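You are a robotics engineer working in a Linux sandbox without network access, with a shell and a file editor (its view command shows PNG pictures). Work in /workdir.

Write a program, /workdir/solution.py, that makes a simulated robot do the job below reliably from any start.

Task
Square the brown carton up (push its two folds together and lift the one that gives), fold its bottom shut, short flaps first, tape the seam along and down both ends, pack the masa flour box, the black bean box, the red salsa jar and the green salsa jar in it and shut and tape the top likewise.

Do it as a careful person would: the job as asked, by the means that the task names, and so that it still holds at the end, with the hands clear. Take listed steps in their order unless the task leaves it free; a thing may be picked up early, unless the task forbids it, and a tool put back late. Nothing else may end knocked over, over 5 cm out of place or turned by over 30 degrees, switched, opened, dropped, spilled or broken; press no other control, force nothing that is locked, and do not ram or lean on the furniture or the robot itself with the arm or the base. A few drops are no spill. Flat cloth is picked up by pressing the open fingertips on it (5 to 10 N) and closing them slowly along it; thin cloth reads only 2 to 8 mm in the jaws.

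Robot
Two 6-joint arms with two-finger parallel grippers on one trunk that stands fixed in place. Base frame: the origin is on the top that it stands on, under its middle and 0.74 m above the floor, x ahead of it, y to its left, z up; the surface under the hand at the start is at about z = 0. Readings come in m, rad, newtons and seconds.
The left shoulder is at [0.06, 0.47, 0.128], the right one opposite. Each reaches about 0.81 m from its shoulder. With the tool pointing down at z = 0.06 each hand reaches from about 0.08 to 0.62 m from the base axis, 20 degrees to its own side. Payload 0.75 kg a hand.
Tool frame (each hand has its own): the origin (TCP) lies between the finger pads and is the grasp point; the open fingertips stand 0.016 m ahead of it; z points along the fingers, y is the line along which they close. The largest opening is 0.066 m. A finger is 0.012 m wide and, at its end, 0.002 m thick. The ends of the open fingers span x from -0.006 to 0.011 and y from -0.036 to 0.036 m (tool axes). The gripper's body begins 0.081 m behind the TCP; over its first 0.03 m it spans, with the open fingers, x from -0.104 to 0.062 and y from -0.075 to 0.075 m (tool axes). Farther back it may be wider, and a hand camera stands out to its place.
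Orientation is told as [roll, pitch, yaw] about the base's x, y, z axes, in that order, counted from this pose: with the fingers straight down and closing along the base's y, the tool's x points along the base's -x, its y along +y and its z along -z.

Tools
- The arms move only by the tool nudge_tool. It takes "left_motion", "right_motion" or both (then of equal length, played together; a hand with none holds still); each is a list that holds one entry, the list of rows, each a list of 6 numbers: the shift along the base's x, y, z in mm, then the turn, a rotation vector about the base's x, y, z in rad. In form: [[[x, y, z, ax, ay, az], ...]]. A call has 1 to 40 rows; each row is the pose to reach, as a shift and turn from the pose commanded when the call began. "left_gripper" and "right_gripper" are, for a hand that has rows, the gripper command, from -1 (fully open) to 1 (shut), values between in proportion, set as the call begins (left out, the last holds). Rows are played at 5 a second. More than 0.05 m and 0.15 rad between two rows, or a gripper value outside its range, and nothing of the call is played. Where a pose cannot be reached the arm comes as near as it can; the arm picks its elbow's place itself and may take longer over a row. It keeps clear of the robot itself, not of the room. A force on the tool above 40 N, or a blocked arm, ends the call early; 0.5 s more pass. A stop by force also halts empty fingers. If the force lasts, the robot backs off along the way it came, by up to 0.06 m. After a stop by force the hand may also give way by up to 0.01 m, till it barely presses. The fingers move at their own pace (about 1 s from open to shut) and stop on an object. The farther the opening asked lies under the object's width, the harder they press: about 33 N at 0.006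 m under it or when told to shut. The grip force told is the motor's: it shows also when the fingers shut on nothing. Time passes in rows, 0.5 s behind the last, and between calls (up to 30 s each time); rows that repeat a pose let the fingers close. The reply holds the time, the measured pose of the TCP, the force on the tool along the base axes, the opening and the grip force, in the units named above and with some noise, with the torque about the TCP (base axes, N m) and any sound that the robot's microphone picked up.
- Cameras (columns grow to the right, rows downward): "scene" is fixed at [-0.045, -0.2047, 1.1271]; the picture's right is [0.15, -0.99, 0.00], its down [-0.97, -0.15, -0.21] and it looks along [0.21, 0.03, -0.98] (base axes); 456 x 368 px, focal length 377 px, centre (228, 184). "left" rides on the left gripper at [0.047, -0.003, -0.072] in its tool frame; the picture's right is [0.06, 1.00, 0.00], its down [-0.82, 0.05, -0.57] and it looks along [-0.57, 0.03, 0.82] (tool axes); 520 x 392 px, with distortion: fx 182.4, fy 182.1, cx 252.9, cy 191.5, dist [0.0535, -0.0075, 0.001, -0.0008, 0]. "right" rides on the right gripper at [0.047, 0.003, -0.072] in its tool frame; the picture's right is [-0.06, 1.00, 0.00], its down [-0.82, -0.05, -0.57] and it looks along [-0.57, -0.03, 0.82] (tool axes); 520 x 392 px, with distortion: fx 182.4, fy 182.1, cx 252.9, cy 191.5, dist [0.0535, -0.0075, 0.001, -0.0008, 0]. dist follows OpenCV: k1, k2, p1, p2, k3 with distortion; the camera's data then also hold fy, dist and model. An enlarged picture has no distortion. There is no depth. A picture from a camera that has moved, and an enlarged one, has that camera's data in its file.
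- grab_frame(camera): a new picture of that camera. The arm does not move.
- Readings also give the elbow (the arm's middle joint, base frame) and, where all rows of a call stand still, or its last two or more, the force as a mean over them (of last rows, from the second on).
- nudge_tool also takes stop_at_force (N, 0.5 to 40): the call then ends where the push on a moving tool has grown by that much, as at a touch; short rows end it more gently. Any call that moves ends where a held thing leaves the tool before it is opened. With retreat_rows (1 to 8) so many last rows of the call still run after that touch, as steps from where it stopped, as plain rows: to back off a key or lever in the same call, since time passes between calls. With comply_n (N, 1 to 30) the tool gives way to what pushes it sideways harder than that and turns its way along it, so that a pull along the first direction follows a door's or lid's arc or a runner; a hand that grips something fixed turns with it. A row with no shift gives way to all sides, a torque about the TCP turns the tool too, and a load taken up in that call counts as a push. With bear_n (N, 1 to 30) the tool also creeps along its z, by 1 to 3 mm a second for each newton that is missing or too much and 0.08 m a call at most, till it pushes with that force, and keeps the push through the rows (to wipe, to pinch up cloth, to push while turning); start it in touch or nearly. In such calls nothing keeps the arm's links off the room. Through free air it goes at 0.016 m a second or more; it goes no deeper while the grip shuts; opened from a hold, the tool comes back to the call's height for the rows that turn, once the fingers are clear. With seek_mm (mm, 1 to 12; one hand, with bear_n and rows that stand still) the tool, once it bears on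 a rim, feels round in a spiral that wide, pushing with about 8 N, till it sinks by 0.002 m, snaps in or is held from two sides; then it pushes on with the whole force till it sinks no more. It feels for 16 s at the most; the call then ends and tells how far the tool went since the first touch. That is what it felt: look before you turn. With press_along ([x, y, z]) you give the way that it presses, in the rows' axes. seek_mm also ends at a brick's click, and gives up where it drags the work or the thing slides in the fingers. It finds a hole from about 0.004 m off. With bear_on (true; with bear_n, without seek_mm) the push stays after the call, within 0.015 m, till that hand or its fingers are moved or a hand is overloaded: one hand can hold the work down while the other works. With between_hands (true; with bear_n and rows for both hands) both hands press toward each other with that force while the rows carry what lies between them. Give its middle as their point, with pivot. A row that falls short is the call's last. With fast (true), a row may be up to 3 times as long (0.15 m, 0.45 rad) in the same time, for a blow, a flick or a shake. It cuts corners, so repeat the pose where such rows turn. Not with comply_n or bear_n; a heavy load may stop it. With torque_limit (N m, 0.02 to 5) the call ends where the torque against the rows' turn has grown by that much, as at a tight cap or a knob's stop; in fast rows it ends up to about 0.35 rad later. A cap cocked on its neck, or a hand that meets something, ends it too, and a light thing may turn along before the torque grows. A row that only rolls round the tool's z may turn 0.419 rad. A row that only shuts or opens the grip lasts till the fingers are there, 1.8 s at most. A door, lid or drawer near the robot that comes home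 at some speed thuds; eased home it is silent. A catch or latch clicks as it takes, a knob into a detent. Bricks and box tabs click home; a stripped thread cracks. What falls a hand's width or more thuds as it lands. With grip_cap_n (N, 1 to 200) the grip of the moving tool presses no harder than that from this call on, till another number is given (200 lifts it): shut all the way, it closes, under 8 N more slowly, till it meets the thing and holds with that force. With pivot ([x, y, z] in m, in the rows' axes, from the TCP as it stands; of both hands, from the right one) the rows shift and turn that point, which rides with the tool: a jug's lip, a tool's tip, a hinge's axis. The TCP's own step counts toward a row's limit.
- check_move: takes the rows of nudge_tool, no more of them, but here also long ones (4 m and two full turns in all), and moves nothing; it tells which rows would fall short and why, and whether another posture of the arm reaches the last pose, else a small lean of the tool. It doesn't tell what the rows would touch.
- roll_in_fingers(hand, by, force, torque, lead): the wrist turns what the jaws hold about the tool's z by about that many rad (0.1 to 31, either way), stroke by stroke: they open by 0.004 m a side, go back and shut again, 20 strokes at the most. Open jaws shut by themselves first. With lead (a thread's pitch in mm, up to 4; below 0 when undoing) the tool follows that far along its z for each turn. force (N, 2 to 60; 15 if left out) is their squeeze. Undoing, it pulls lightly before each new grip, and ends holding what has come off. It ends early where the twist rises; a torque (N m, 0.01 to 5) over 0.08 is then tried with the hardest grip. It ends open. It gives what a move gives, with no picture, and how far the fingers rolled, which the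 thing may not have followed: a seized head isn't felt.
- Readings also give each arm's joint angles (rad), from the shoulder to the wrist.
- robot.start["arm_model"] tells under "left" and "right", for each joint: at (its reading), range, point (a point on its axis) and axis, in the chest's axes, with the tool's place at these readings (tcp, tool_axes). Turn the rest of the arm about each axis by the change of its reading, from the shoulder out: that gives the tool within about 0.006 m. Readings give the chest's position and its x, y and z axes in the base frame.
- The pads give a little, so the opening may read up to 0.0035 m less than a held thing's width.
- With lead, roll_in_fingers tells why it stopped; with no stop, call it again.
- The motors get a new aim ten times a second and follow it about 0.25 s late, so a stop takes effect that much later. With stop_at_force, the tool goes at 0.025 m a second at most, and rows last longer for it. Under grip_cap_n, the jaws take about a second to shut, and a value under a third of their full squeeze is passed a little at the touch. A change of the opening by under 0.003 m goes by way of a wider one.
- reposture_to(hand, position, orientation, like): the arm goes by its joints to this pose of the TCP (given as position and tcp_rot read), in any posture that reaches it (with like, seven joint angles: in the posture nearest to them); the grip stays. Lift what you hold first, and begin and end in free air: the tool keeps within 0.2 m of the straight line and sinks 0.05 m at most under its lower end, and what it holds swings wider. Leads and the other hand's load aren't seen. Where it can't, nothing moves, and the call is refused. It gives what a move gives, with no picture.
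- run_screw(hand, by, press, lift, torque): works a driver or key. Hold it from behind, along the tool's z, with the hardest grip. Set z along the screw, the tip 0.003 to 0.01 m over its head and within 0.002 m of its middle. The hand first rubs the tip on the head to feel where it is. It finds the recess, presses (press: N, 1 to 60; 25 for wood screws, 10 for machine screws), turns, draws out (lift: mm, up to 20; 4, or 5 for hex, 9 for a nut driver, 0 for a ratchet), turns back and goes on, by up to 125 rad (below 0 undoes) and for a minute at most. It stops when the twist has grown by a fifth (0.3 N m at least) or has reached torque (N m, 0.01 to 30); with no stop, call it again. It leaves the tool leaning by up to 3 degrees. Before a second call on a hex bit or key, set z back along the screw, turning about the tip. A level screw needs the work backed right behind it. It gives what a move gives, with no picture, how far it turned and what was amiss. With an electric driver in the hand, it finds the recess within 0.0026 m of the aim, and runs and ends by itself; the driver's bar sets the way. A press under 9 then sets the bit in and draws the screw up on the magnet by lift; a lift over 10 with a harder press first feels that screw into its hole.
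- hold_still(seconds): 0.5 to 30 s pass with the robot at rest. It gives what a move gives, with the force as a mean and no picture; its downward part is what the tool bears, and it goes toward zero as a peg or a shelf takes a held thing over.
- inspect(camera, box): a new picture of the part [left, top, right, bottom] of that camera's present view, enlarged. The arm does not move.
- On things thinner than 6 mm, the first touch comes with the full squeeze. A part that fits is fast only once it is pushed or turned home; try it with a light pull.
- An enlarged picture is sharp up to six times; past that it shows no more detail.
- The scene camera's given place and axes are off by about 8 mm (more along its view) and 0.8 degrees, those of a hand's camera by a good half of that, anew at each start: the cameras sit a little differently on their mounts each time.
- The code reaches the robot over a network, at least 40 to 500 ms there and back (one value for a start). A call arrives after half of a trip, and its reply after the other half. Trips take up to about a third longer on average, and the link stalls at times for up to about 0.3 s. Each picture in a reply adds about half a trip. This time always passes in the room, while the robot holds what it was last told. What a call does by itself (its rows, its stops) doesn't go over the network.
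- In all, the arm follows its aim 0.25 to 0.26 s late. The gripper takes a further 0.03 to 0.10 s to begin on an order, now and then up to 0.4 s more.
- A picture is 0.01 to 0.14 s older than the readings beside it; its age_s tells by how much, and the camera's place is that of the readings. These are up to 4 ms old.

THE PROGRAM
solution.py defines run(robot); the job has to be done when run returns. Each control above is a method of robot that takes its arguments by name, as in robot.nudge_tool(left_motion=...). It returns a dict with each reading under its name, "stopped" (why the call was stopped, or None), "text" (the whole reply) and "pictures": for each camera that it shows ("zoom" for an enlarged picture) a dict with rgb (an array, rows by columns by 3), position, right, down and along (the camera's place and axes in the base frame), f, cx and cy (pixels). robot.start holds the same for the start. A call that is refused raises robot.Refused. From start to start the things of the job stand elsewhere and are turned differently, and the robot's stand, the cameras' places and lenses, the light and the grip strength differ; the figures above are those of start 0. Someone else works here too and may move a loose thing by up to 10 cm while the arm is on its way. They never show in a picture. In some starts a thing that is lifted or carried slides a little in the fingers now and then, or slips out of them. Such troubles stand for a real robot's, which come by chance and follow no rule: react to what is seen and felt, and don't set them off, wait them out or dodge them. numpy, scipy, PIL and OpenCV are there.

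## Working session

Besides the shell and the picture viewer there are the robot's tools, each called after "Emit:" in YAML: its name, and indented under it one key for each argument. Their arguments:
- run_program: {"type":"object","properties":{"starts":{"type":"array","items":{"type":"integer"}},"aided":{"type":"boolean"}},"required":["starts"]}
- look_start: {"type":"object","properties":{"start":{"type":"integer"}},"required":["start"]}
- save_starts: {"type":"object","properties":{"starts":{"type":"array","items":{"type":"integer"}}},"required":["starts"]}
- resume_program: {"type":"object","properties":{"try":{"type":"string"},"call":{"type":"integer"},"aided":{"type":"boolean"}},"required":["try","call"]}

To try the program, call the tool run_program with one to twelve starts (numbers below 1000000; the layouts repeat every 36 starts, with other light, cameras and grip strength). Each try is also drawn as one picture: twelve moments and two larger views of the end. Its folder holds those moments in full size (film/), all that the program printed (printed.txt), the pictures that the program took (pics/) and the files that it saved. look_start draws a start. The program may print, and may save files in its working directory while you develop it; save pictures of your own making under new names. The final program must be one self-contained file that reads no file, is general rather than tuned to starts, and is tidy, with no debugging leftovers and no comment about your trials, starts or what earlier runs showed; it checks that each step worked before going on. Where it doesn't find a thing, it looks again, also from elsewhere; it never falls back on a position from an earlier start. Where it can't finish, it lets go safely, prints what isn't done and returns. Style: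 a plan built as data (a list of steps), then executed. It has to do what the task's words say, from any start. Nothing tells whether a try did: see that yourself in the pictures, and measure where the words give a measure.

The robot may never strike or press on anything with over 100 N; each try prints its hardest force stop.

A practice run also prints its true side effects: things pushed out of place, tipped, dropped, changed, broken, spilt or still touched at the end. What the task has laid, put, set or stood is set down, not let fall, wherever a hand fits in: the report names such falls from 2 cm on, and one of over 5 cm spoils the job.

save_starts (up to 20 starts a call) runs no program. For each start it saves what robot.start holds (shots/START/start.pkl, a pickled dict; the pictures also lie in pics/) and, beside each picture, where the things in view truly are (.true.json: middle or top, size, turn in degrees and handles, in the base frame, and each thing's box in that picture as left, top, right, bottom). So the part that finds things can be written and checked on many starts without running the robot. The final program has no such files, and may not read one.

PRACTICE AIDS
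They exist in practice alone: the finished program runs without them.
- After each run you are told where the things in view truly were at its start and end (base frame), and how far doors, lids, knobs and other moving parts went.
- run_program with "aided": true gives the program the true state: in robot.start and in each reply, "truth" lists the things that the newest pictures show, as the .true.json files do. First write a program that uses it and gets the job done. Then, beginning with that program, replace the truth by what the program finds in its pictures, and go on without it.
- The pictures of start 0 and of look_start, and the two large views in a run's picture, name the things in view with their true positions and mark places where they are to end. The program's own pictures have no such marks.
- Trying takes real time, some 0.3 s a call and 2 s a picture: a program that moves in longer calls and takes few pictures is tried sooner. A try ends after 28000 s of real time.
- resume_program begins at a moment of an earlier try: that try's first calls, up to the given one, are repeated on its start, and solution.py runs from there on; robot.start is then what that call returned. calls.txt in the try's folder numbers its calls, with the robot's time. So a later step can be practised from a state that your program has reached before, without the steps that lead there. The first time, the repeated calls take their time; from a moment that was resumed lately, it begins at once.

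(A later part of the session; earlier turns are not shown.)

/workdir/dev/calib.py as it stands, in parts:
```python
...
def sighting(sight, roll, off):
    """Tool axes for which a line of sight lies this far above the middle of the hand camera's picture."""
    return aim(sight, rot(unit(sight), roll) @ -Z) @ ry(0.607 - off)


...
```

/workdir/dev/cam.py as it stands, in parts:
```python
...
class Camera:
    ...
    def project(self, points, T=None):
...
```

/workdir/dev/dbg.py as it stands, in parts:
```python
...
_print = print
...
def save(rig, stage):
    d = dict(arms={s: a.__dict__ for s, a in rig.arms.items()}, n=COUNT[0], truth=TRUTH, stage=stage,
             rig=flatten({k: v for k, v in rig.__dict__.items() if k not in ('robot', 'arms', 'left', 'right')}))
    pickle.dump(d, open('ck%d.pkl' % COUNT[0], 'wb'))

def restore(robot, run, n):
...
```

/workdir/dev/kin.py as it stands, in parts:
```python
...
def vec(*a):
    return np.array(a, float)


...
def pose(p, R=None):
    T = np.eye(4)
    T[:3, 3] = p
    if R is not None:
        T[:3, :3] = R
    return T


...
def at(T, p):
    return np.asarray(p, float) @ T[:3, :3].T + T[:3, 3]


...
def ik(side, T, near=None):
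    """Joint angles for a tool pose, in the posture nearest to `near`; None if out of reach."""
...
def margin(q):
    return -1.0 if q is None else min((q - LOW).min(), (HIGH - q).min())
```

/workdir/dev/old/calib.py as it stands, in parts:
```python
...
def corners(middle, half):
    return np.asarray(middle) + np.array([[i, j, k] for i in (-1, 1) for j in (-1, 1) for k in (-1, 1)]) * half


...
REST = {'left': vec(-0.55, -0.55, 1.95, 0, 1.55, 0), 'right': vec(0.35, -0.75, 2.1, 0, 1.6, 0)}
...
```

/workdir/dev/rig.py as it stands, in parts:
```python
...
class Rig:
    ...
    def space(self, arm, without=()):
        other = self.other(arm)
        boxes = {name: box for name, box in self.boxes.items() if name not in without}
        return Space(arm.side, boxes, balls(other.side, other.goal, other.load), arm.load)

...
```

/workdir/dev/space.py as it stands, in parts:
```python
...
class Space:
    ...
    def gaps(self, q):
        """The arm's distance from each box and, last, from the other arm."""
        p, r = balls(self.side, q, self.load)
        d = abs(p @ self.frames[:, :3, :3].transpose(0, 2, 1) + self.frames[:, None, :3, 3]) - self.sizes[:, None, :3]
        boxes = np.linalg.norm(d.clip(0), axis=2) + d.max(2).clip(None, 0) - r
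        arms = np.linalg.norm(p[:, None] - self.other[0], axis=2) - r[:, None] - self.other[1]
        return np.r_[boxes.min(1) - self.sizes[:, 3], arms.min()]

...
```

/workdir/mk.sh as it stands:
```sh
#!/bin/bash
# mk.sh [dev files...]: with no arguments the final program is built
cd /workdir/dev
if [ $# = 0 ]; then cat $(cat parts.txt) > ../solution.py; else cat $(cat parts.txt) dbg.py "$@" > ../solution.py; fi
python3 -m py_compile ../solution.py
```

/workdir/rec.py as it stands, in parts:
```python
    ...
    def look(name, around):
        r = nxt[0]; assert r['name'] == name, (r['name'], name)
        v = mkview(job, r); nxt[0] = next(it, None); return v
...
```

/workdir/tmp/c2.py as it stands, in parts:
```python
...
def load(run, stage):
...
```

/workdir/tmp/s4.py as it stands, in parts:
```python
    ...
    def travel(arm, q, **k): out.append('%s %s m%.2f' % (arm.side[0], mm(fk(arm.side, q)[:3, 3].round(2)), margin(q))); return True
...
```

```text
truly, at the end (base frame, m): brown carton middle [0.203, 0.087, 0.052], turned 22.0 degrees; masa flour box middle [0.269, 0.053, 0.045], turned 23.0 degrees; black bean box middle [0.177, 0.012, 0.04], turned -157.0 degrees; red salsa jar middle [0.288, -0.004, 0.043], turned 70.0 degrees; green salsa jar middle [0.205, -0.035, 0.043], turned 161.0 degrees; red tape gun middle [0.319, -0.447, 0.029], turned -86.0 degrees; brown carton front top flap middle [0.217, 0.052, 0.103], turned to 90.1 degrees (shut 90.0, open 0.0); brown carton right top flap middle [0.296, 0.041, 0.099], turned to 90.0 degrees (shut 90.0, open 0.0); carton leaflet middle [0.531, -0.3, 0.133], turned -90.0 degrees; brown carton back top flap middle [0.247, -0.019, 0.103], turned to 90.3 degrees (shut 90.0, open 0.0); brown carton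 left top flap middle [0.168, -0.009, 0.099], turned to 90.0 degrees (shut 90.0, open 0.0); brown carton back wall middle [0.261, -0.055, 0.052], turned to 90.7 degrees (shut 90.0, open 0.0); brown carton left wall middle [0.133, -0.023, 0.052], turned to 89.3 degrees (shut 90.0, open 0.0)
truly, parts that move: brown carton back top flap turns from 90 (shut) to 0 (open) degrees: 0 at the start, -79 to 90.3 on the way, 90.3 at the end; brown carton front top flap turns from 90 (shut) to 0 (open) degrees: 0 at the start, -83.4 to 91 on the way, 90.1 at the end; brown carton left top flap turns from 90 (shut) to 0 (open) degrees: 0 at the start, -38.3 to 104.3 on the way, 90 at the end; brown carton back wall turns from 90 (shut) to 0 (open) degrees: 178 at the start, 45 to 178 on the way, 90.7 at the end; brown carton left wall turns from 90 (shut) to 0 (open) degrees: 2 at the start, 2 to 135 on the way, 89.3 at the end; brown carton back bottom flap turns from 90 (shut) to 0 (open) degrees: 0 at the start, -0.2 to 91 on the way, 90 at the end; brown carton front bottom flap turns from 90 (shut) to 0 (open) degrees: 0 at the start, -0.1 to 90.3 on the way, 90 at the end; brown carton left bottom flap turns from 90 (shut) to 0 (open) degrees: 0 at the start, 0 to 103.5 on the way, 89.7 at the end
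Could not pack the masa flour box: the masa flour box is not between the fingers.
ok 746 1465.3

start 111: the program ran to its end; ended at 1382 s after 713 calls; force stops 0; side effects: none; picture: runs/097_start111/film.png
truly, at the start (base frame, m): masa flour box middle [0.143, 0.043, 0.038], turned 114.0 degrees; brown carton inside top [0.004, -0.229, 0.079], turned -73.0 degrees; black bean box middle [0.375, -0.117, 0.033], turned 21.0 degrees; red salsa jar middle [0.267, -0.12, 0.036], turned 112.0 degrees; green salsa jar middle [0.283, 0.009, 0.036], turned 46.0 degrees; red tape gun middle [0.316, -0.373, 0.029], turned -87.0 degrees; brown carton back top flap middle [0.175, -0.333, 0.011], turned to 0.0 degrees (shut 90.0, open 0.0); brown carton back wall middle [0.09, -0.359, 0.011], turned to 178.0 degrees (shut 90.0, open 0.0); carton leaflet middle [0.552, -0.331, 0.133], turned -83.0 degrees; brown carton front top flap middle [0.132, -0.19, 0.002], turned to 0.0 degrees (shut 90.0, open 0.0); brown carton left top flap middle [0.119, -0.162, 0.008], turned to 0.0 degrees (shut 90.0, open 0.0); brown carton left wall middle [0.038, -0.187, 0.008], turned to 2.0 degrees (shut 90.0, open 0.0); brown carton back bottom flap middle [0.005, -0.385, 0.011], turned to 0.0 degrees (shut 90.0, open 0.0)
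truly, at the end (base frame, m): red tape gun middle [0.318, -0.374, 0.029], turned -86.0 degrees; brown carton front top flap middle [0.219, 0.048, 0.103], turned to 90.1 degrees (shut 90.0, open 0.0); carton leaflet middle [0.552, -0.331, 0.133], turned -83.0 degrees; brown carton back top flap middle [0.25, -0.023, 0.103], turned to 90.3 degrees (shut 90.0, open 0.0); brown carton back wall middle [0.264, -0.058, 0.052], turned to 91.1 degrees (shut 90.0, open 0.0); brown carton left top flap middle [0.17, -0.012, 0.099], turned to 90.0 degrees (shut 90.0, open 0.0); brown carton left wall middle [0.135, -0.027, 0.052], turned to 88.9 degrees (shut 90.0, open 0.0)
truly, parts that move: brown carton back top flap turns from 90 (shut) to 0 (open) degrees: 0 at the start, -79.6 to 90.3 on the way, 90.3 at the end; brown carton back wall turns from 90 (shut) to 0 (open) degrees: 178 at the start, 45 to 178 on the way, 91.1 at the end; brown carton front top flap turns from 90 (shut) to 0 (open) degrees: 0 at the start, -81.9 to 90.3 on the way, 90.1 at the end; brown carton left top flap turns from 90 (shut) to 0 (open) degrees: 0 at the start, -41.8 to 104.3 on the way, 90 at the end; brown carton left wall turns from 90 (shut) to 0 (open) degrees: 2 at the start, 2 to 135 on the way, 88.9 at the end; brown carton back bottom flap turns from 90 (shut) to 0 (open) degrees: 0 at the start, 0 to 90.7 on the way, 90 at the end; brown carton front bottom flap turns from 90 (shut) to 0 (open) degrees: 0 at the start, 0 to 90.3 on the way, 90 at the end; brown carton left bottom flap turns from 90 (shut) to 0 (open) degrees: 0 at the start, 0 to 104.4 on the way, 89.7 at the end
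ok 713 1381.8

start 113: the program ran to its end; ended at 1434 s after 727 calls; force stops 1, the hardest at 48 N; side effects: none; picture: runs/097_start113/film.png
truly, at the start (base frame, m): masa flour box middle [0.368, -0.031, 0.038], turned 176.0 degrees; brown carton inside top [0.029, -0.248, 0.079], turned -75.0 degrees; black bean box middle [0.268, -0.114, 0.033], turned -87.0 degrees; red salsa jar middle [0.17, -0.062, 0.036], turned 157.0 degrees; green salsa jar middle [0.231, 0.181, 0.036], turned 60.0 degrees; red tape gun middle [0.312, -0.425, 0.029], turned -90.0 degrees; brown carton back top flap middle [0.197, -0.359, 0.011], turned to 0.0 degrees (shut 90.0, open 0.0); carton leaflet middle [0.574, -0.317, 0.133], turned -108.0 degrees; brown carton front top flap middle [0.158, -0.214, 0.002], turned to 0.0 degrees (shut 90.0, open 0.0); brown carton back wall middle [0.111, -0.381, 0.011], turned to 178.0 degrees (shut 90.0, open 0.0); brown carton left top flap middle [0.147, -0.186, 0.008], turned to 0.0 degrees (shut 90.0, open 0.0); brown carton left wall middle [0.065, -0.207, 0.008], turned to 2.0 degrees (shut 90.0, open 0.0); brown carton back bottom flap middle [0.025, -0.404, 0.011], turned to 0.0 degrees (shut 90.0, open 0.0); brown carton front bottom flap middle [-0.013, -0.259, 0.002], turned to 0.0 degrees (shut 90.0, open 0.0); brown carton left bottom flap middle [-0.017, -0.229, 0.008], turned to 0.0 degrees (shut 90.0, open 0.0)
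truly, at the end (base frame, m): brown carton middle [0.205, 0.087, 0.052], turned 22.0 degrees; red tape gun middle [0.314, -0.428, 0.029], turned -90.0 degrees; brown carton front top flap middle [0.219, 0.052, 0.103], turned to 90.1 degrees (shut 90.0, open 0.0); brown carton right top flap middle [0.298, 0.041, 0.099], turned to 90.0 degrees (shut 90.0, open 0.0); carton leaflet middle [0.574, -0.317, 0.133], turned -108.0 degrees; brown carton front bottom flap middle [0.219, 0.052, 0.002], turned to 90.0 degrees (shut 90.0, open 0.0); brown carton back top flap middle [0.25, -0.019, 0.103], turned to 90.3 degrees (shut 90.0, open 0.0); brown carton left top flap middle [0.171, -0.009, 0.099], turned to 90.0 degrees (shut 90.0, open 0.0); brown carton back wall middle [0.264, -0.055, 0.052], turned to 90.8 degrees (shut 90.0, open 0.0); brown carton left wall middle [0.135, -0.023, 0.052], turned to 89.2 degrees (shut 90.0, open 0.0)
truly, parts that move: brown carton back top flap turns from 90 (shut) to 0 (open) degrees: 0 at the start, -81.7 to 90.3 on the way, 90.3 at the end; brown carton front top flap turns from 90 (shut) to 0 (open) degrees: 0 at the start, -83.2 to 90.9 on the way, 90.1 at the end; brown carton back wall turns from 90 (shut) to 0 (open) degrees: 178 at the start, 45 to 178 on the way, 90.8 at the end; brown carton left top flap turns from 90 (shut) to 0 (open) degrees: 0 at the start, -35.3 to 104.2 on the way, 90 at the end; brown carton left wall turns from 90 (shut) to 0 (open) degrees: 2 at the start, 2 to 135 on the way, 89.2 at the end; brown carton back bottom flap turns from 90 (shut) to 0 (open) degrees: 0 at the start, -0.5 to 90.8 on the way, 90 at the end; brown carton front bottom flap turns from 90 (shut) to 0 (open) degrees: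 0 at the start, -0.4 to 90.3 on the way, 90 at the end; brown carton left bottom flap turns from 90 (shut) to 0 (open) degrees: 0 at the start, 0 to 104 on the way, 89.7 at the end
Could not square the carton up and stand it on its top: a move ended early (stopped in row 12 (left hand): the force on the tool passed its limit at 48 N (the readings are from after the stop); the commanded pose is now the measured one).
ok 727 1433.7

start 115: the program ran to its end; ended at 1369 s after 725 calls; force stops 0; side effects: none; picture: runs/097_start115/film.png
truly, at the start (base frame, m): brown carton middle [0.097, -0.245, 0.002], turned -90.0 degrees; masa flour box middle [0.375, -0.082, 0.038], turned -3.0 degrees; black bean box middle [0.379, -0.235, 0.033], turned 15.0 degrees; red salsa jar middle [0.129, -0.061, 0.036], turned 149.0 degrees; green salsa jar middle [0.202, 0.059, 0.036], turned 43.0 degrees; red tape gun middle [0.315, -0.444, 0.029], turned -86.0 degrees; brown carton back top flap middle [0.186, -0.395, 0.011], turned to 0.0 degrees (shut 90.0, open 0.0); carton leaflet middle [0.531, -0.3, 0.133], turned -90.0 degrees; brown carton back wall middle [0.097, -0.395, 0.011], turned to 178.0 degrees (shut 90.0, open 0.0); brown carton front top flap middle [0.186, -0.245, 0.002], turned to 0.0 degrees (shut 90.0, open 0.0); brown carton left top flap middle [0.182, -0.215, 0.008], turned to 0.0 degrees (shut 90.0, open 0.0); brown carton back bottom flap middle [0.008, -0.395, 0.011], turned to 0.0 degrees (shut 90.0, open 0.0); brown carton left wall middle [0.097, -0.215, 0.008], turned to 2.0 degrees (shut 90.0, open 0.0); brown carton front bottom flap middle [0.008, -0.245, 0.002], turned to 0.0 degrees (shut 90.0, open 0.0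); brown carton left bottom flap middle [0.012, -0.215, 0.008], turned to 0.0 degrees (shut 90.0, open 0.0)
truly, at the end (base frame, m): brown carton middle [0.203, 0.081, 0.052], turned 21.0 degrees; red tape gun middle [0.314, -0.456, 0.029], turned -85.0 degrees; brown carton front top flap middle [0.217, 0.045, 0.103], turned to 90.1 degrees (shut 90.0, open 0.0); brown carton right top flap middle [0.297, 0.033, 0.099], turned to 90.0 degrees (shut 90.0, open 0.0); carton leaflet middle [0.531, -0.3, 0.133], turned -90.0 degrees; brown carton right wall middle [0.332, 0.047, 0.052], turned to 88.4 degrees (shut 90.0, open 0.0); brown carton back wall middle [0.261, -0.062, 0.052], turned to 91.6 degrees (shut 90.0, open 0.0); brown carton left top flap middle [0.168, -0.014, 0.099], turned to 90.0 degrees (shut 90.0, open 0.0); brown carton back top flap middle [0.248, -0.026, 0.103], turned to 90.3 degrees (shut 90.0, open 0.0); brown carton left wall middle [0.132, -0.029, 0.052], turned to 88.4 degrees (shut 90.0, open 0.0)
truly, parts that move: brown carton back top flap turns from 90 (shut) to 0 (open) degrees: 0 at the start, -80.8 to 90.3 on the way, 90.3 at the end; brown carton back wall turns from 90 (shut) to 0 (open) degrees: 178 at the start, 45 to 178 on the way, 91.6 at the end; brown carton front top flap turns from 90 (shut) to 0 (open) degrees: 0 at the start, -83.6 to 90.9 on the way, 90.1 at the end; brown carton left top flap turns from 90 (shut) to 0 (open) degrees: 0 at the start, -39.8 to 104.3 on the way, 90 at the end; brown carton back bottom flap turns from 90 (shut) to 0 (open) degrees: 0 at the start, -0.1 to 90.6 on the way, 90 at the end; brown carton left wall turns from 90 (shut) to 0 (open) degrees: 2 at the start, 2 to 135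 on the way, 88.4 at the end; brown carton front bottom flap turns from 90 (shut) to 0 (open) degrees: 0 at the start, -0.1 to 90.3 on the way, 90 at the end; brown carton left bottom flap turns from 90 (shut) to 0 (open) degrees: 0 at the start, 0 to 103.8 on the way, 89.7 at the end
ok 725 1368.5

start 116: the program ran to its end; ended at 1381 s after 714 calls; force stops 0; side effects: none; picture: runs/097_start116/film.png
truly, at the start (base frame, m): masa flour box middle [0.27, -0.059, 0.038], turned 112.0 degrees; brown carton inside top [0.06, -0.249, 0.079], turned -81.0 degrees; black bean box middle [0.366, -0.194, 0.033], turned -143.0 degrees; red salsa jar middle [0.309, 0.135, 0.036], turned -109.0 degrees; green salsa jar middle [0.165, -0.071, 0.036], turned 145.0 degrees; red tape gun middle [0.341, -0.451, 0.029], turned -85.0 degrees; brown carton back top flap middle [0.215, -0.376, 0.011], turned to 0.0 degrees (shut 90.0, open 0.0); brown carton back wall middle [0.127, -0.39, 0.011], turned to 178.0 degrees (shut 90.0, open 0.0); carton leaflet middle [0.572, -0.201, 0.133], turned -85.0 degrees; brown carton front top flap middle [0.192, -0.228, 0.002], turned to 0.0 degrees (shut 90.0, open 0.0); brown carton left top flap middle [0.183, -0.199, 0.008], turned to 0.0 degrees (shut 90.0, open 0.0); brown carton back bottom flap middle [0.039, -0.404, 0.011], turned to 0.0 degrees (shut 90.0, open 0.0); brown carton left wall middle [0.099, -0.212, 0.008], turned to 2.0 degrees (shut 90.0, open 0.0); brown carton front bottom flap middle [0.016, -0.256, 0.002], turned to 0.0 degrees (shut 90.0, open 0.0)
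truly, at the end (base frame, m): brown carton middle [0.205, 0.083, 0.052], turned 20.0 degrees; red salsa jar middle [0.286, -0.011, 0.043], turned 48.0 degrees; red tape gun middle [0.341, -0.456, 0.029], turned -84.0 degrees; brown carton front top flap middle [0.218, 0.047, 0.103], turned to 90.1 degrees (shut 90.0, open 0.0); brown carton right top flap middle [0.298, 0.035, 0.099], turned to 90.0 degrees (shut 90.0, open 0.0); brown carton back wall middle [0.262, -0.06, 0.052], turned to 91.8 degrees (shut 90.0, open 0.0); brown carton left top flap middle [0.169, -0.011, 0.099], turned to 90.0 degrees (shut 90.0, open 0.0); brown carton back top flap middle [0.249, -0.024, 0.103], turned to 90.3 degrees (shut 90.0, open 0.0); carton leaflet middle [0.572, -0.201, 0.133], turned -85.0 degrees; brown carton left wall middle [0.134, -0.026, 0.052], turned to 88.2 degrees (shut 90.0, open 0.0)
truly, parts that move: brown carton back top flap turns from 90 (shut) to 0 (open) degrees: 0 at the start, -80 to 90.3 on the way, 90.3 at the end; brown carton back wall turns from 90 (shut) to 0 (open) degrees: 178 at the start, 45 to 178 on the way, 91.8 at the end; brown carton front top flap turns from 90 (shut) to 0 (open) degrees: 0 at the start, -84.5 to 90.8 on the way, 90.1 at the end; brown carton left top flap turns from 90 (shut) to 0 (open) degrees: 0 at the start, -40 to 104.3 on the way, 90 at the end; brown carton back bottom flap turns from 90 (shut) to 0 (open) degrees: 0 at the start, -0.2 to 90.6 on the way, 90 at the end; brown carton left wall turns from 90 (shut) to 0 (open) degrees: 2 at the start, 2 to 135 on the way, 88.2 at the end; brown carton front bottom flap turns from 90 (shut) to 0 (open) degrees: 0 at the start, -0.2 to 90.3 on the way, 90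 at the end; brown carton left bottom flap turns from 90 (shut) to 0 (open) degrees: 0 at the start, 0 to 104.9 on the way, 89.7 at the end
ok 714 1381.4

start 117: the program ran to its end; ended at 1308 s after 707 calls; force stops 0; side effects: none; picture: runs/097_start117/film.png
truly, at the start (base frame, m): masa flour box middle [0.312, -0.094, 0.038], turned 106.0 degrees; brown carton inside top [0.042, -0.279, 0.079], turned -105.0 degrees; black bean box middle [0.226, -0.063, 0.033], turned 106.0 degrees; red salsa jar middle [0.272, 0.205, 0.036], turned -78.0 degrees; green salsa jar middle [0.127, 0.03, 0.036], turned -82.0 degrees; red tape gun middle [0.293, -0.318, 0.029], turned -87.0 degrees; brown carton left top flap middle [0.175, -0.283, 0.008], turned to 0.0 degrees (shut 90.0, open 0.0); brown carton front top flap middle [0.171, -0.313, 0.002], turned to 0.0 degrees (shut 90.0, open 0.0); brown carton back top flap middle [0.133, -0.458, 0.011], turned to 0.0 degrees (shut 90.0, open 0.0); carton leaflet middle [0.525, -0.193, 0.133], turned -99.0 degrees; brown carton left wall middle [0.093, -0.261, 0.008], turned to 2.0 degrees (shut 90.0, open 0.0); brown carton back wall middle [0.047, -0.435, 0.011], turned to 178.0 degrees (shut 90.0, open 0.0); brown carton left bottom flap middle [0.01, -0.239, 0.008], turned to 0.0 degrees (shut 90.0, open 0.0); brown carton front bottom flap middle [-0.001, -0.267, 0.002], turned to 0.0 degrees (shut 90.0, open 0.0); brown carton back bottom flap middle [-0.039, -0.412, 0.011], turned to 0.0 degrees (shut 90.0, open 0.0)
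truly, at the end (base frame, m): brown carton middle [0.205, 0.084, 0.052], turned 21.0 degrees; red salsa jar middle [0.288, -0.005, 0.043], turned 95.0 degrees; red tape gun middle [0.294, -0.319, 0.029], turned -86.0 degrees; brown carton front top flap middle [0.219, 0.048, 0.103], turned to 90.1 degrees (shut 90.0, open 0.0); brown carton right top flap middle [0.299, 0.037, 0.099], turned to 90.0 degrees (shut 90.0, open 0.0); brown carton left top flap middle [0.17, -0.011, 0.099], turned to 90.0 degrees (shut 90.0, open 0.0); brown carton back top flap middle [0.25, -0.022, 0.103], turned to 90.3 degrees (shut 90.0, open 0.0); carton leaflet middle [0.525, -0.193, 0.133], turned -99.0 degrees; brown carton back wall middle [0.264, -0.058, 0.052], turned to 91.5 degrees (shut 90.0, open 0.0); brown carton left wall middle [0.135, -0.026, 0.052], turned to 88.5 degrees (shut 90.0, open 0.0)
truly, parts that move: brown carton left top flap turns from 90 (shut) to 0 (open) degrees: 0 at the start, -39.5 to 104.3 on the way, 90 at the end; brown carton front top flap turns from 90 (shut) to 0 (open) degrees: 0 at the start, -83.7 to 90.8 on the way, 90.1 at the end; brown carton back top flap turns from 90 (shut) to 0 (open) degrees: 0 at the start, -82.3 to 90.3 on the way, 90.3 at the end; brown carton left wall turns from 90 (shut) to 0 (open) degrees: 2 at the start, 2 to 135 on the way, 88.5 at the end; brown carton back wall turns from 90 (shut) to 0 (open) degrees: 178 at the start, 45 to 178 on the way, 91.5 at the end; brown carton left bottom flap turns from 90 (shut) to 0 (open) degrees: 0 at the start, 0 to 104.3 on the way, 89.7 at the end; brown carton front bottom flap turns from 90 (shut) to 0 (open) degrees: 0 at the start, 0 to 90.3 on the way, 90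 at the end; brown carton back bottom flap turns from 90 (shut) to 0 (open) degrees: 0 at the start, 0 to 90.5 on the way, 90 at the end
ok 707 1307.8

start 118: the program ran to its end; ended at 1390 s after 779 calls; force stops 0; side effects: none; picture: runs/097_start118/film.png
truly, at the start (base frame, m): masa flour box middle [0.359, -0.151, 0.038], turned 12.0 degrees; brown carton inside top [0.011, -0.241, 0.079], turned -64.0 degrees; black bean box middle [0.305, -0.299, 0.033], turned 138.0 degrees; red salsa jar middle [0.23, -0.07, 0.036], turned -21.0 degrees; green salsa jar middle [0.317, 0.051, 0.036], turned -78.0 degrees; brown carton back top flap middle [0.197, -0.317, 0.011], turned to 0.0 degrees (shut 90.0, open 0.0); brown carton back wall middle [0.117, -0.356, 0.011], turned to 178.0 degrees (shut 90.0, open 0.0); carton leaflet middle [0.56, -0.367, 0.133], turned -92.0 degrees; brown carton front top flap middle [0.131, -0.182, 0.002], turned to 0.0 degrees (shut 90.0, open 0.0); red tape gun middle [0.325, -0.51, 0.029], turned -91.0 degrees; brown carton left top flap middle [0.114, -0.157, 0.008], turned to 0.0 degrees (shut 90.0, open 0.0); brown carton back bottom flap middle [0.037, -0.395, 0.011], turned to 0.0 degrees (shut 90.0, open 0.0); brown carton left wall middle [0.038, -0.194, 0.008], turned to 2.0 degrees (shut 90.0, open 0.0)
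truly, at the end (base frame, m): green salsa jar middle [0.201, -0.041, 0.043], turned 83.0 degrees; red tape gun middle [0.326, -0.518, 0.029], turned -90.0 degrees; brown carton front top flap middle [0.215, 0.049, 0.103], turned to 90.1 degrees (shut 90.0, open 0.0); brown carton right top flap middle [0.295, 0.036, 0.099], turned to 90.0 degrees (shut 90.0, open 0.0); carton leaflet middle [0.56, -0.367, 0.133], turned -92.0 degrees; brown carton left top flap middle [0.166, -0.009, 0.099], turned to 90.0 degrees (shut 90.0, open 0.0); brown carton back top flap middle [0.246, -0.022, 0.103], turned to 90.3 degrees (shut 90.0, open 0.0); brown carton back wall middle [0.259, -0.058, 0.052], turned to 91.9 degrees (shut 90.0, open 0.0); brown carton left wall middle [0.13, -0.024, 0.052], turned to 88.1 degrees (shut 90.0, open 0.0)
truly, parts that move: brown carton back top flap turns from 90 (shut) to 0 (open) degrees: 0 at the start, -80.8 to 90.3 on the way, 90.3 at the end; brown carton back wall turns from 90 (shut) to 0 (open) degrees: 178 at the start, 45 to 178 on the way, 91.9 at the end; brown carton front top flap turns from 90 (shut) to 0 (open) degrees: 0 at the start, -82.3 to 90.6 on the way, 90.1 at the end; brown carton left top flap turns from 90 (shut) to 0 (open) degrees: 0 at the start, -39.4 to 104.3 on the way, 90 at the end; brown carton back bottom flap turns from 90 (shut) to 0 (open) degrees: 0 at the start, 0 to 90.5 on the way, 90 at the end; brown carton left wall turns from 90 (shut) to 0 (open) degrees: 2 at the start, 2 to 135 on the way, 88.1 at the end; brown carton front bottom flap turns from 90 (shut) to 0 (open) degrees: 0 at the start, 0 to 90.3 on the way, 90 at the end; brown carton left bottom flap turns from 90 (shut)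 to 0 (open) degrees: 0 at the start, 0 to 106.3 on the way, 89.7 at the end
Could not pack the green salsa jar: a move ended early (stopped in row 9 (left hand): the held thing left the tool; the commanded pose is now the measured one).
ok 779 1390.5

start 119: the program ran to its end; ended at 1475 s after 728 calls; force stops 0; side effects: none; picture: runs/097_start119/film.png
truly, at the start (base frame, m): masa flour box middle [0.154, -0.014, 0.038], turned -169.0 degrees; brown carton inside top [0.052, -0.245, 0.079], turned -90.0 degrees; black bean box middle [0.379, -0.199, 0.033], turned -109.0 degrees; red salsa jar middle [0.24, 0.128, 0.036], turned 148.0 degrees; green salsa jar middle [0.346, -0.094, 0.036], turned 7.0 degrees; red tape gun middle [0.315, -0.443, 0.029], turned -86.0 degrees; brown carton back top flap middle [0.186, -0.395, 0.011], turned to 0.0 degrees (shut 90.0, open 0.0); brown carton back wall middle [0.097, -0.395, 0.011], turned to 178.0 degrees (shut 90.0, open 0.0); carton leaflet middle [0.531, -0.3, 0.133], turned -90.0 degrees; brown carton front top flap middle [0.186, -0.245, 0.002], turned to 0.0 degrees (shut 90.0, open 0.0); brown carton left top flap middle [0.182, -0.215, 0.008], turned to 0.0 degrees (shut 90.0, open 0.0); brown carton left wall middle [0.097, -0.215, 0.008], turned to 2.0 degrees (shut 90.0, open 0.0); brown carton back bottom flap middle [0.008, -0.395, 0.011], turned to 0.0 degrees (shut 90.0, open 0.0)
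truly, at the end (base frame, m): brown carton middle [0.204, 0.085, 0.052], turned 22.0 degrees; masa flour box middle [0.27, 0.051, 0.045], turned -158.0 degrees; brown carton inside top [0.232, 0.014, 0.008], turned 22.0 degrees; red salsa jar middle [0.285, -0.009, 0.043], turned -36.0 degrees; green salsa jar middle [0.205, -0.042, 0.043], turned 176.0 degrees; red tape gun middle [0.318, -0.451, 0.029], turned -84.0 degrees; brown carton front top flap middle [0.218, 0.049, 0.103], turned to 90.1 degrees (shut 90.0, open 0.0); carton leaflet middle [0.531, -0.3, 0.133], turned -90.0 degrees; brown carton back top flap middle [0.248, -0.022, 0.103], turned to 90.3 degrees (shut 90.0, open 0.0); brown carton left top flap middle [0.169, -0.011, 0.099], turned to 90.0 degrees (shut 90.0, open 0.0); brown carton back wall middle [0.262, -0.057, 0.052], turned to 90.6 degrees (shut 90.0, open 0.0); brown carton left wall middle [0.134, -0.026, 0.052], turned to 89.4 degrees (shut 90.0, open 0.0)
truly, parts that move: brown carton back top flap turns from 90 (shut) to 0 (open) degrees: 0 at the start, -81.9 to 90.3 on the way, 90.3 at the end; brown carton back wall turns from 90 (shut) to 0 (open) degrees: 178 at the start, 45 to 178 on the way, 90.6 at the end; brown carton front top flap turns from 90 (shut) to 0 (open) degrees: 0 at the start, -81.2 to 90.8 on the way, 90.1 at the end; brown carton left top flap turns from 90 (shut) to 0 (open) degrees: 0 at the start, -41.2 to 104.3 on the way, 90 at the end; brown carton left wall turns from 90 (shut) to 0 (open) degrees: 2 at the start, 2 to 135 on the way, 89.4 at the end; brown carton back bottom flap turns from 90 (shut) to 0 (open) degrees: 0 at the start, -0.3 to 90.7 on the way, 90 at the end; brown carton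 front bottom flap turns from 90 (shut) to 0 (open) degrees: 0 at the start, -0.3 to 90.3 on the way, 90 at the end; brown carton left bottom flap turns from 90 (shut) to 0 (open) degrees: 0 at the start, 0 to 104.9 on the way, 89.7 at the end
Could not clear the table: a move ended early (stopped in row 10 (right hand): the held thing left the tool; the commanded pose is now the measured one).
ok 728 1474.4

start 121: the program ran to its end; ended at 1412 s after 681 calls; force stops 0; side effects: none; picture: runs/097_start121/film.png
truly, at the start (base frame, m): masa flour box middle [0.271, 0.071, 0.038], turned -154.0 degrees; brown carton inside top [0.052, -0.245, 0.079], turned -90.0 degrees; black bean box middle [0.146, -0.022, 0.033], turned -4.0 degrees; red salsa jar middle [0.16, 0.073, 0.036], turned 17.0 degrees; green salsa jar middle [0.366, -0.041, 0.036], turned 48.0 degrees; carton leaflet middle [0.531, -0.3, 0.133], turned -90.0 degrees; red tape gun middle [0.315, -0.444, 0.029], turned -86.0 degrees; brown carton back top flap middle [0.186, -0.395, 0.011], turned to 0.0 degrees (shut 90.0, open 0.0); brown carton front top flap middle [0.186, -0.245, 0.002], turned to 0.0 degrees (shut 90.0, open 0.0); brown carton left top flap middle [0.182, -0.215, 0.008], turned to 0.0 degrees (shut 90.0, open 0.0); brown carton left wall middle [0.097, -0.215, 0.008], turned to 2.0 degrees (shut 90.0, open 0.0); brown carton back wall middle [0.097, -0.395, 0.011], turned to 178.0 degrees (shut 90.0, open 0.0); brown carton left bottom flap middle [0.012, -0.215, 0.008], turned to 0.0 degrees (shut 90.0, open 0.0); brown carton back bottom flap middle [0.008, -0.395, 0.011], turned to 0.0 degrees (shut 90.0, open 0.0); brown carton front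 bottom flap middle [0.008, -0.245, 0.002], turned to 0.0 degrees (shut 90.0, open 0.0)
truly, at the end (base frame, m): brown carton middle [0.199, 0.089, 0.052], turned 22.0 degrees; red tape gun middle [0.314, -0.445, 0.029], turned -85.0 degrees; brown carton front top flap middle [0.213, 0.053, 0.103], turned to 90.1 degrees (shut 90.0, open 0.0); brown carton right top flap middle [0.291, 0.043, 0.099], turned to 90.0 degrees (shut 90.0, open 0.0); carton leaflet middle [0.531, -0.3, 0.133], turned -90.0 degrees; brown carton back top flap middle [0.242, -0.019, 0.103], turned to 90.3 degrees (shut 90.0, open 0.0); brown carton left top flap middle [0.164, -0.008, 0.099], turned to 90.0 degrees (shut 90.0, open 0.0); brown carton back wall middle [0.256, -0.054, 0.052], turned to 90.1 degrees (shut 90.0, open 0.0); brown carton left wall middle [0.128, -0.022, 0.052], turned to 89.9 degrees (shut 90.0, open 0.0)
truly, parts that move: brown carton back top flap turns from 90 (shut) to 0 (open) degrees: 0 at the start, -82.5 to 90.3 on the way, 90.3 at the end; brown carton front top flap turns from 90 (shut) to 0 (open) degrees: 0 at the start, -84.3 to 90.9 on the way, 90.1 at the end; brown carton left top flap turns from 90 (shut) to 0 (open) degrees: 0 at the start, -36.2 to 104.3 on the way, 90 at the end; brown carton left wall turns from 90 (shut) to 0 (open) degrees: 2 at the start, 2 to 135 on the way, 89.9 at the end; brown carton back wall turns from 90 (shut) to 0 (open) degrees: 178 at the start, 45 to 178 on the way, 90.1 at the end; brown carton left bottom flap turns from 90 (shut) to 0 (open) degrees: 0 at the start, 0 to 105.7 on the way, 89.7 at the end; brown carton back bottom flap turns from 90 (shut) to 0 (open) degrees: 0 at the start, -0.2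 to 90.7 on the way, 90 at the end; brown carton front bottom flap turns from 90 (shut) to 0 (open) degrees: 0 at the start, -0.3 to 90.3 on the way, 90 at the end
ok 681 1411.9
```

```bash
cd /workdir; ls runs/097_start110/film | tr '\n' ' '; python3 - <<'E'
import glob,os,cv2,numpy as np
rows=[]
for s in (110,116,121):
    fs=sorted(glob.glob('runs/097_start%d/pics/*_zoom.png'%s),key=lambda f:int(os.path.basename(f).split('_')[0]))
    import json
    sc=[f for f in fs if json.load(open(f[:-3]+'json'))['position'][2]>0.9]
    i=fs.index(sc[-1]); j=fs.index(sc[-2])
    rows.append(np.hstack([cv2.resize(cv2.imread(f),(420,330)) for f in (fs[j+1],fs[j+2],fs[i],fs[i+1])]))
cv2.imwrite('tmp/m.png',np.vstack(rows))
E
```

```text
00_0s.png 01_38s.png 02_95s.png 03_151s.png 04_244s.png 05_338s.png 06_524s.png 07_721s.png 08_889s.png 09_1041s.png 10_1288s.png 11_1465s.png 
```

View /workdir/tmp/m.png

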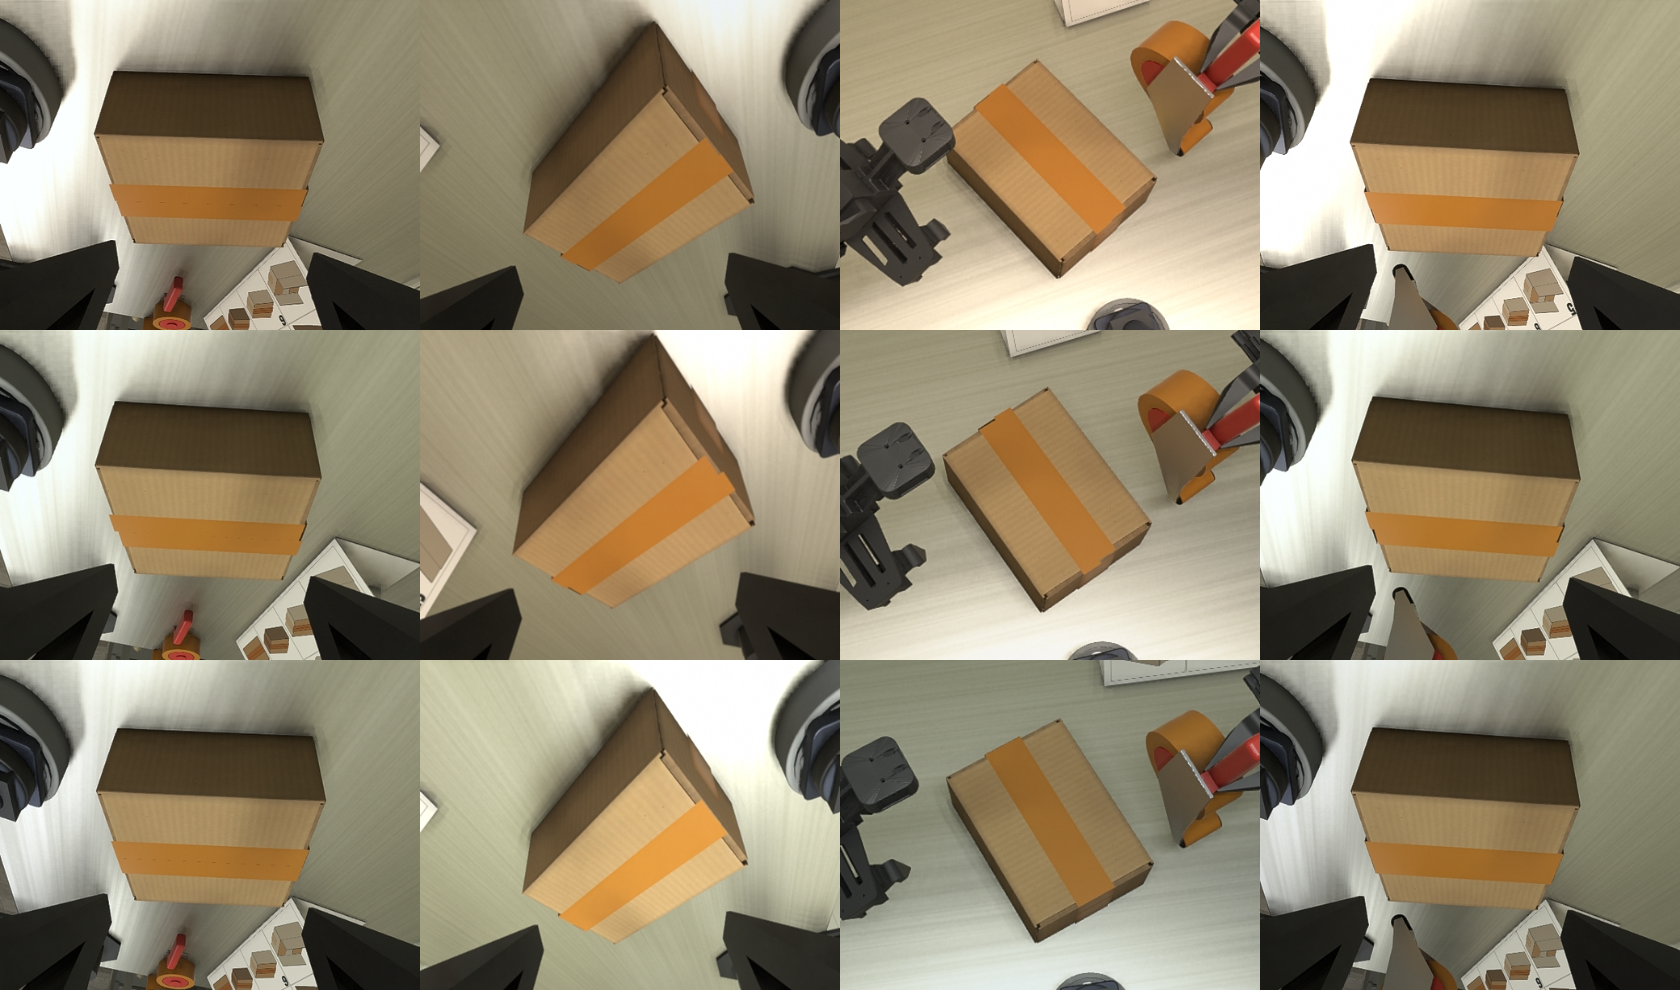

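```bash
cd /workdir; grep -n "def sighting" -A6 dev/calib.py; ls runs/097_start121/ck68*.pkl; cat > dev/x1.py <<'E'


def run(robot):
    from PIL import Image
    job, _ = restore(robot, '097_start121', 681)
    C = job.carton
    for tag, arm, end, eyes in (('near', job.right, -1, [(-0.2, -0.1, 0.08), (-0.2, -0.14, 0.1), (-0.19, -0.18, 0.12)]), ('far', job.left, 1, [(0.23, 0.08, 0.08), (0.22, 0.13, 0.1), (0.2, 0.18, 0.12)])):
        target, done = at(C, (0.108 * end, 0, 0)), False
        for e, roll in product(eyes, (0, 0.5, -0.5, 1, -1)):
            eye = at(C, e); R = sighting(target - eye, roll, 0.3)
            q = ik(arm.side, pose(eye - R @ job.mounts[arm.side][:3, 3], R))
            if margin(q) > 0.1 and job.space(arm).gaps(q).min() > 0.015:
                job.travel(arm, q)
                v = job.look(arm.side, at(C, corners((0.108 * end, 0, 0), vec(0.01, 0.09, 0.07))))
                g = np.stack(np.meshgrid([0.1085 * end], np.arange(-0.09, 0.09, 0.0004), np.arange(0.07, -0.06, -0.0004), indexing='ij'), -1)[0].transpose(1, 0, 2)
                px = v.project(at(C, g)).astype(np.float32)
                Image.fromarray(cv2.remap(v.rgb, px[..., 0], px[..., 1], cv2.INTER_LINEAR)).save('wall_%s.png' % tag)
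                Image.fromarray(v.rgb).save('view_%s.png' % tag)
                job.travel(arm, REST[arm.side]); break
        else:
            _print('no view', tag)
E
./mk.sh x1.py; grep -B9 -A1 "PRINT" runs/097_start113/log.txt | sed 's/dev_run\///; s/square_up\///; s/push_folds\///; s/     / /; s/ gap [0-9.]*//g; s/, / /g' | cut -c1-200 | tail -7; grep -B5 -A1 "PRINT Could not shut" runs/097_start27/log.txt | sed 's/dev_run\///; s/     / /; s/ gap [0-9.]*//g; s/, / /g' | cut -c1-250; grep -B5 -A1 "PRINT" runs/097_start110/log.txt | sed 's/dev_run\///; s/     / /; s/, / /g' | cut -c1-150; grep -c "DAB.*False" runs/097*/log.txt | tr '\n' ' ' | sed 's/runs.097_start//g; s/.log.txt//g'; cat runs/097*/log.txt | grep DAB | awk '{print $4,$5,$6}' | sort | uniq -c
```

```text
166:def sighting(sight, roll, off):
167-    """Tool axes for which a line of sight lies this far above the middle of the hand camera's picture."""
168-    return aim(sight, rot(unit(sight), roll) @ -Z) @ ry(0.607 - off)
169-
170-
171-def calibrate(job):
172-    """Learns the true poses of the hands and the cameras by looking at the leaflet from many postures."""
runs/097_start121/ck681.pkl
[160 263s] gives/settle L [0.217 0.26 0.019] err [-0.3 0.3 -0.4] F [1.8 -0.1 3.1] R [0.217 -0.124 0.03] err [-0.6 0.9 0.1] F [-3.9 -3.6 0.1]
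[161 265s] gives/move_both L [0.217 0.25 0.017] err [-0.5 4.3 -1.5] F [-7.5 21.5 13.8] R [0.218 -0.116 0.028] err [0.8 -6.2 -1.9] F [-5.3 -17.6 6.5]
[162 267s] gives/move R [0.224 -0.102 0.09] err [7.2 -12.2 -7.5] F [-0.8 -13.5 -4.1]
[163 268s] gives/move R [0.226 -0.095 0.103] err [9.1 -12.7 -5.2] F [0.4 -18.1 0.1]
[164 272s] move R [0.233 -0.073 0.132] err [15.5 -112.3 -9.3] F [2.5 1.0 4.1] !! ['stopped in row 12 (left hand): the force on the tool passed its limit at 48 N (the readings are from after the stop);
[164 272s] PRINT Could not square the carton up and stand it on its top: a move ended early (stopped in row 12 (left hand): the force on the tool passed its limit at 48 N (the readings are from after 
[167 272s] FAILSTATE left [221.6 251.2 21.2] F [0.5 3.1 2.5] right [232.9 -73.3 131.8] F [2.5 1.0 4.1] [226.5 81.5 58.0 -88.7] backW=134 leftW=46 rightW=46
[555 1055s] SEE see_carton None [0.92] cpu 1.0 [234.1 22.7] 20.3 flaps [-18 -15 -42 -38] TRUE [226.5 22.5 52.0 20.0] backB=90 backT=-40 backW=91 frontB=90 frontT=-41 leftB=90 leftT=-18 leftW=89 rightB=90 rightT=-17 rightW=89
[556 1059s] fold_short_flaps/travel_both/travel R [0.071 -0.061 0.201] err [-1.4 -0.3 -0.6] F [-0.2 -8.0 -2.9]
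[557 1061s] fold_short_flaps/travel_both/travel L [0.338 0.074 0.199] err [2.4 2.8 -0.4] F [-6.0 6.9 -3.3]
[558 1062s] fold_short_flaps/settle L [0.335 0.07 0.199] err [-0.5 -1.3 -0.3] F [-4.2 7.2 -4.3] R [0.074 -0.06 0.202] err [1.3 0.3 -0.3] F [0.0 -3.6 -0.3]
[559 1064s] fold_short_flaps/move_both L [0.333 0.069 0.159] err [-2.9 -2.1 -0.7] F [1.0 -1.0 2.4] R [0.076 -0.059 0.169] err [0.6 0.5 12.9] F [-2.2 -1.6 19.5]
[559 1064s] PRINT Could not shut the top: a finger came down on a short flap.
[562 1064s] FAILSTATE left [332.5 69.4 159.1] F [1.0 -1.0 2.4] right [76.4 -58.7 168.8] F [-2.2 -1.6 19.5] [226.5 23.0 52.0 19.7] backB=90 backT=-40 backW=91 frontT=-41 leftB=90 leftT=-18 leftW=89 rightB=90 rightT=-17 rightW=89
[457 902s] SEE see_good True [0.98] cpu 0.1 masa  [0.442 0.447 3.077] err [-0.9 0.7] 0.3
[458 904s] pick/take_hold/move L [0.442 0.449 0.12] err [-0.0 2.2 1.8] F [0.6 -0.4 4.2] gap 66.0
[459 905s] pick/take_hold/settle L [0.442 0.447 0.117] err [0.2 0.4 -1.1] F [0.8 -0.2 2.6] gap 66.0
[460 906s] pick/take_hold/move L [0.442 0.446 0.071] err [-0.5 -0.9 -1.6] F [1.2 0.6 3.0] gap 66.0
[461 909s] pick/take_hold/grip L [0.442 0.445 0.07] err [-0.6 -1.3 -2.9] F [0.5 1.0 2.1] gap 0.0
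[461 909s] PRINT Could not pack the masa flour box: the masa flour box is not between the fingers.
[464 909s] FAILSTATE left [441.5 445.4 70.1] F [0.5 1.0 2.1] right [219.6 -410.9 260.1] F [2.2 0.6 1.8] [236.5 13.5 52.0 18.3] backT=-38 backW=91 fron
108:1 109:0 110:0 111:0 113:0 115:0 116:0 117:0 118:0 119:0 121:0 27:0     359 top True 2
      1 top True 5
      1 wall False 12
    142 wall True 2
      1 wall True 8
```

Emit:
resume_program:
  try: "097_start121"
  call: 681
  aided: true

```text
start 121: the program ran to its end; ended at 1430 s after 6 calls; force stops 0; side effects: none; picture: runs/098_start121/film.png
truly, at the start (base frame, m): masa flour box middle [0.271, 0.071, 0.038], turned -154.0 degrees; brown carton inside top [0.052, -0.245, 0.079], turned -90.0 degrees; black bean box middle [0.146, -0.022, 0.033], turned -4.0 degrees; red salsa jar middle [0.16, 0.073, 0.036], turned 17.0 degrees; green salsa jar middle [0.366, -0.041, 0.036], turned 48.0 degrees; carton leaflet middle [0.531, -0.3, 0.133], turned -90.0 degrees; red tape gun middle [0.315, -0.444, 0.029], turned -86.0 degrees; brown carton back top flap middle [0.186, -0.395, 0.011], turned to 0.0 degrees (shut 90.0, open 0.0); brown carton front top flap middle [0.186, -0.245, 0.002], turned to 0.0 degrees (shut 90.0, open 0.0); brown carton left top flap middle [0.182, -0.215, 0.008], turned to 0.0 degrees (shut 90.0, open 0.0); brown carton left wall middle [0.097, -0.215, 0.008], turned to 2.0 degrees (shut 90.0, open 0.0); brown carton back wall middle [0.097, -0.395, 0.011], turned to 178.0 degrees (shut 90.0, open 0.0); brown carton left bottom flap middle [0.012, -0.215, 0.008], turned to 0.0 degrees (shut 90.0, open 0.0); brown carton back bottom flap middle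 [0.008, -0.395, 0.011], turned to 0.0 degrees (shut 90.0, open 0.0); brown carton front bottom flap middle [0.008, -0.245, 0.002], turned to 0.0 degrees (shut 90.0, open 0.0)
truly, at the end (base frame, m): brown carton middle [0.199, 0.089, 0.052], turned 22.0 degrees; red tape gun middle [0.314, -0.445, 0.029], turned -85.0 degrees; brown carton front top flap middle [0.213, 0.053, 0.103], turned to 90.1 degrees (shut 90.0, open 0.0); brown carton right top flap middle [0.291, 0.043, 0.099], turned to 90.0 degrees (shut 90.0, open 0.0); brown carton right wall middle [0.327, 0.057, 0.052], turned to 89.9 degrees (shut 90.0, open 0.0); carton leaflet middle [0.531, -0.3, 0.133], turned -90.0 degrees; brown carton back top flap middle [0.242, -0.019, 0.103], turned to 90.3 degrees (shut 90.0, open 0.0); brown carton left top flap middle [0.164, -0.008, 0.099], turned to 90.0 degrees (shut 90.0, open 0.0); brown carton right bottom flap middle [0.291, 0.043, 0.005], turned to 89.7 degrees (shut 90.0, open 0.0); brown carton back wall middle [0.256, -0.054, 0.052], turned to 90.1 degrees (shut 90.0, open 0.0); brown carton left wall middle [0.128, -0.022, 0.052], turned to 89.9 degrees (shut 90.0, open 0.0)
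truly, parts that move: brown carton back top flap turns from 90 (shut) to 0 (open) degrees: 0 at the start, -82.5 to 90.3 on the way, 90.3 at the end; brown carton front top flap turns from 90 (shut) to 0 (open) degrees: 0 at the start, -84.3 to 90.9 on the way, 90.1 at the end; brown carton left top flap turns from 90 (shut) to 0 (open) degrees: 0 at the start, -36.2 to 104.3 on the way, 90 at the end; brown carton left wall turns from 90 (shut) to 0 (open) degrees: 2 at the start, 2 to 135 on the way, 89.9 at the end; brown carton back wall turns from 90 (shut) to 0 (open) degrees: 178 at the start, 45 to 178 on the way, 90.1 at the end; brown carton left bottom flap turns from 90 (shut) to 0 (open) degrees: 0 at the start, 0 to 105.7 on the way, 89.7 at the end; brown carton back bottom flap turns from 90 (shut) to 0 (open) degrees: 0 at the start, -0.2 to 90.7 on the way, 90 at the end; brown carton front bottom flap turns from 90 (shut) to 0 (open) degrees: 0 at the start, -0.3 to 90.3 on the way, 90 at the end
```

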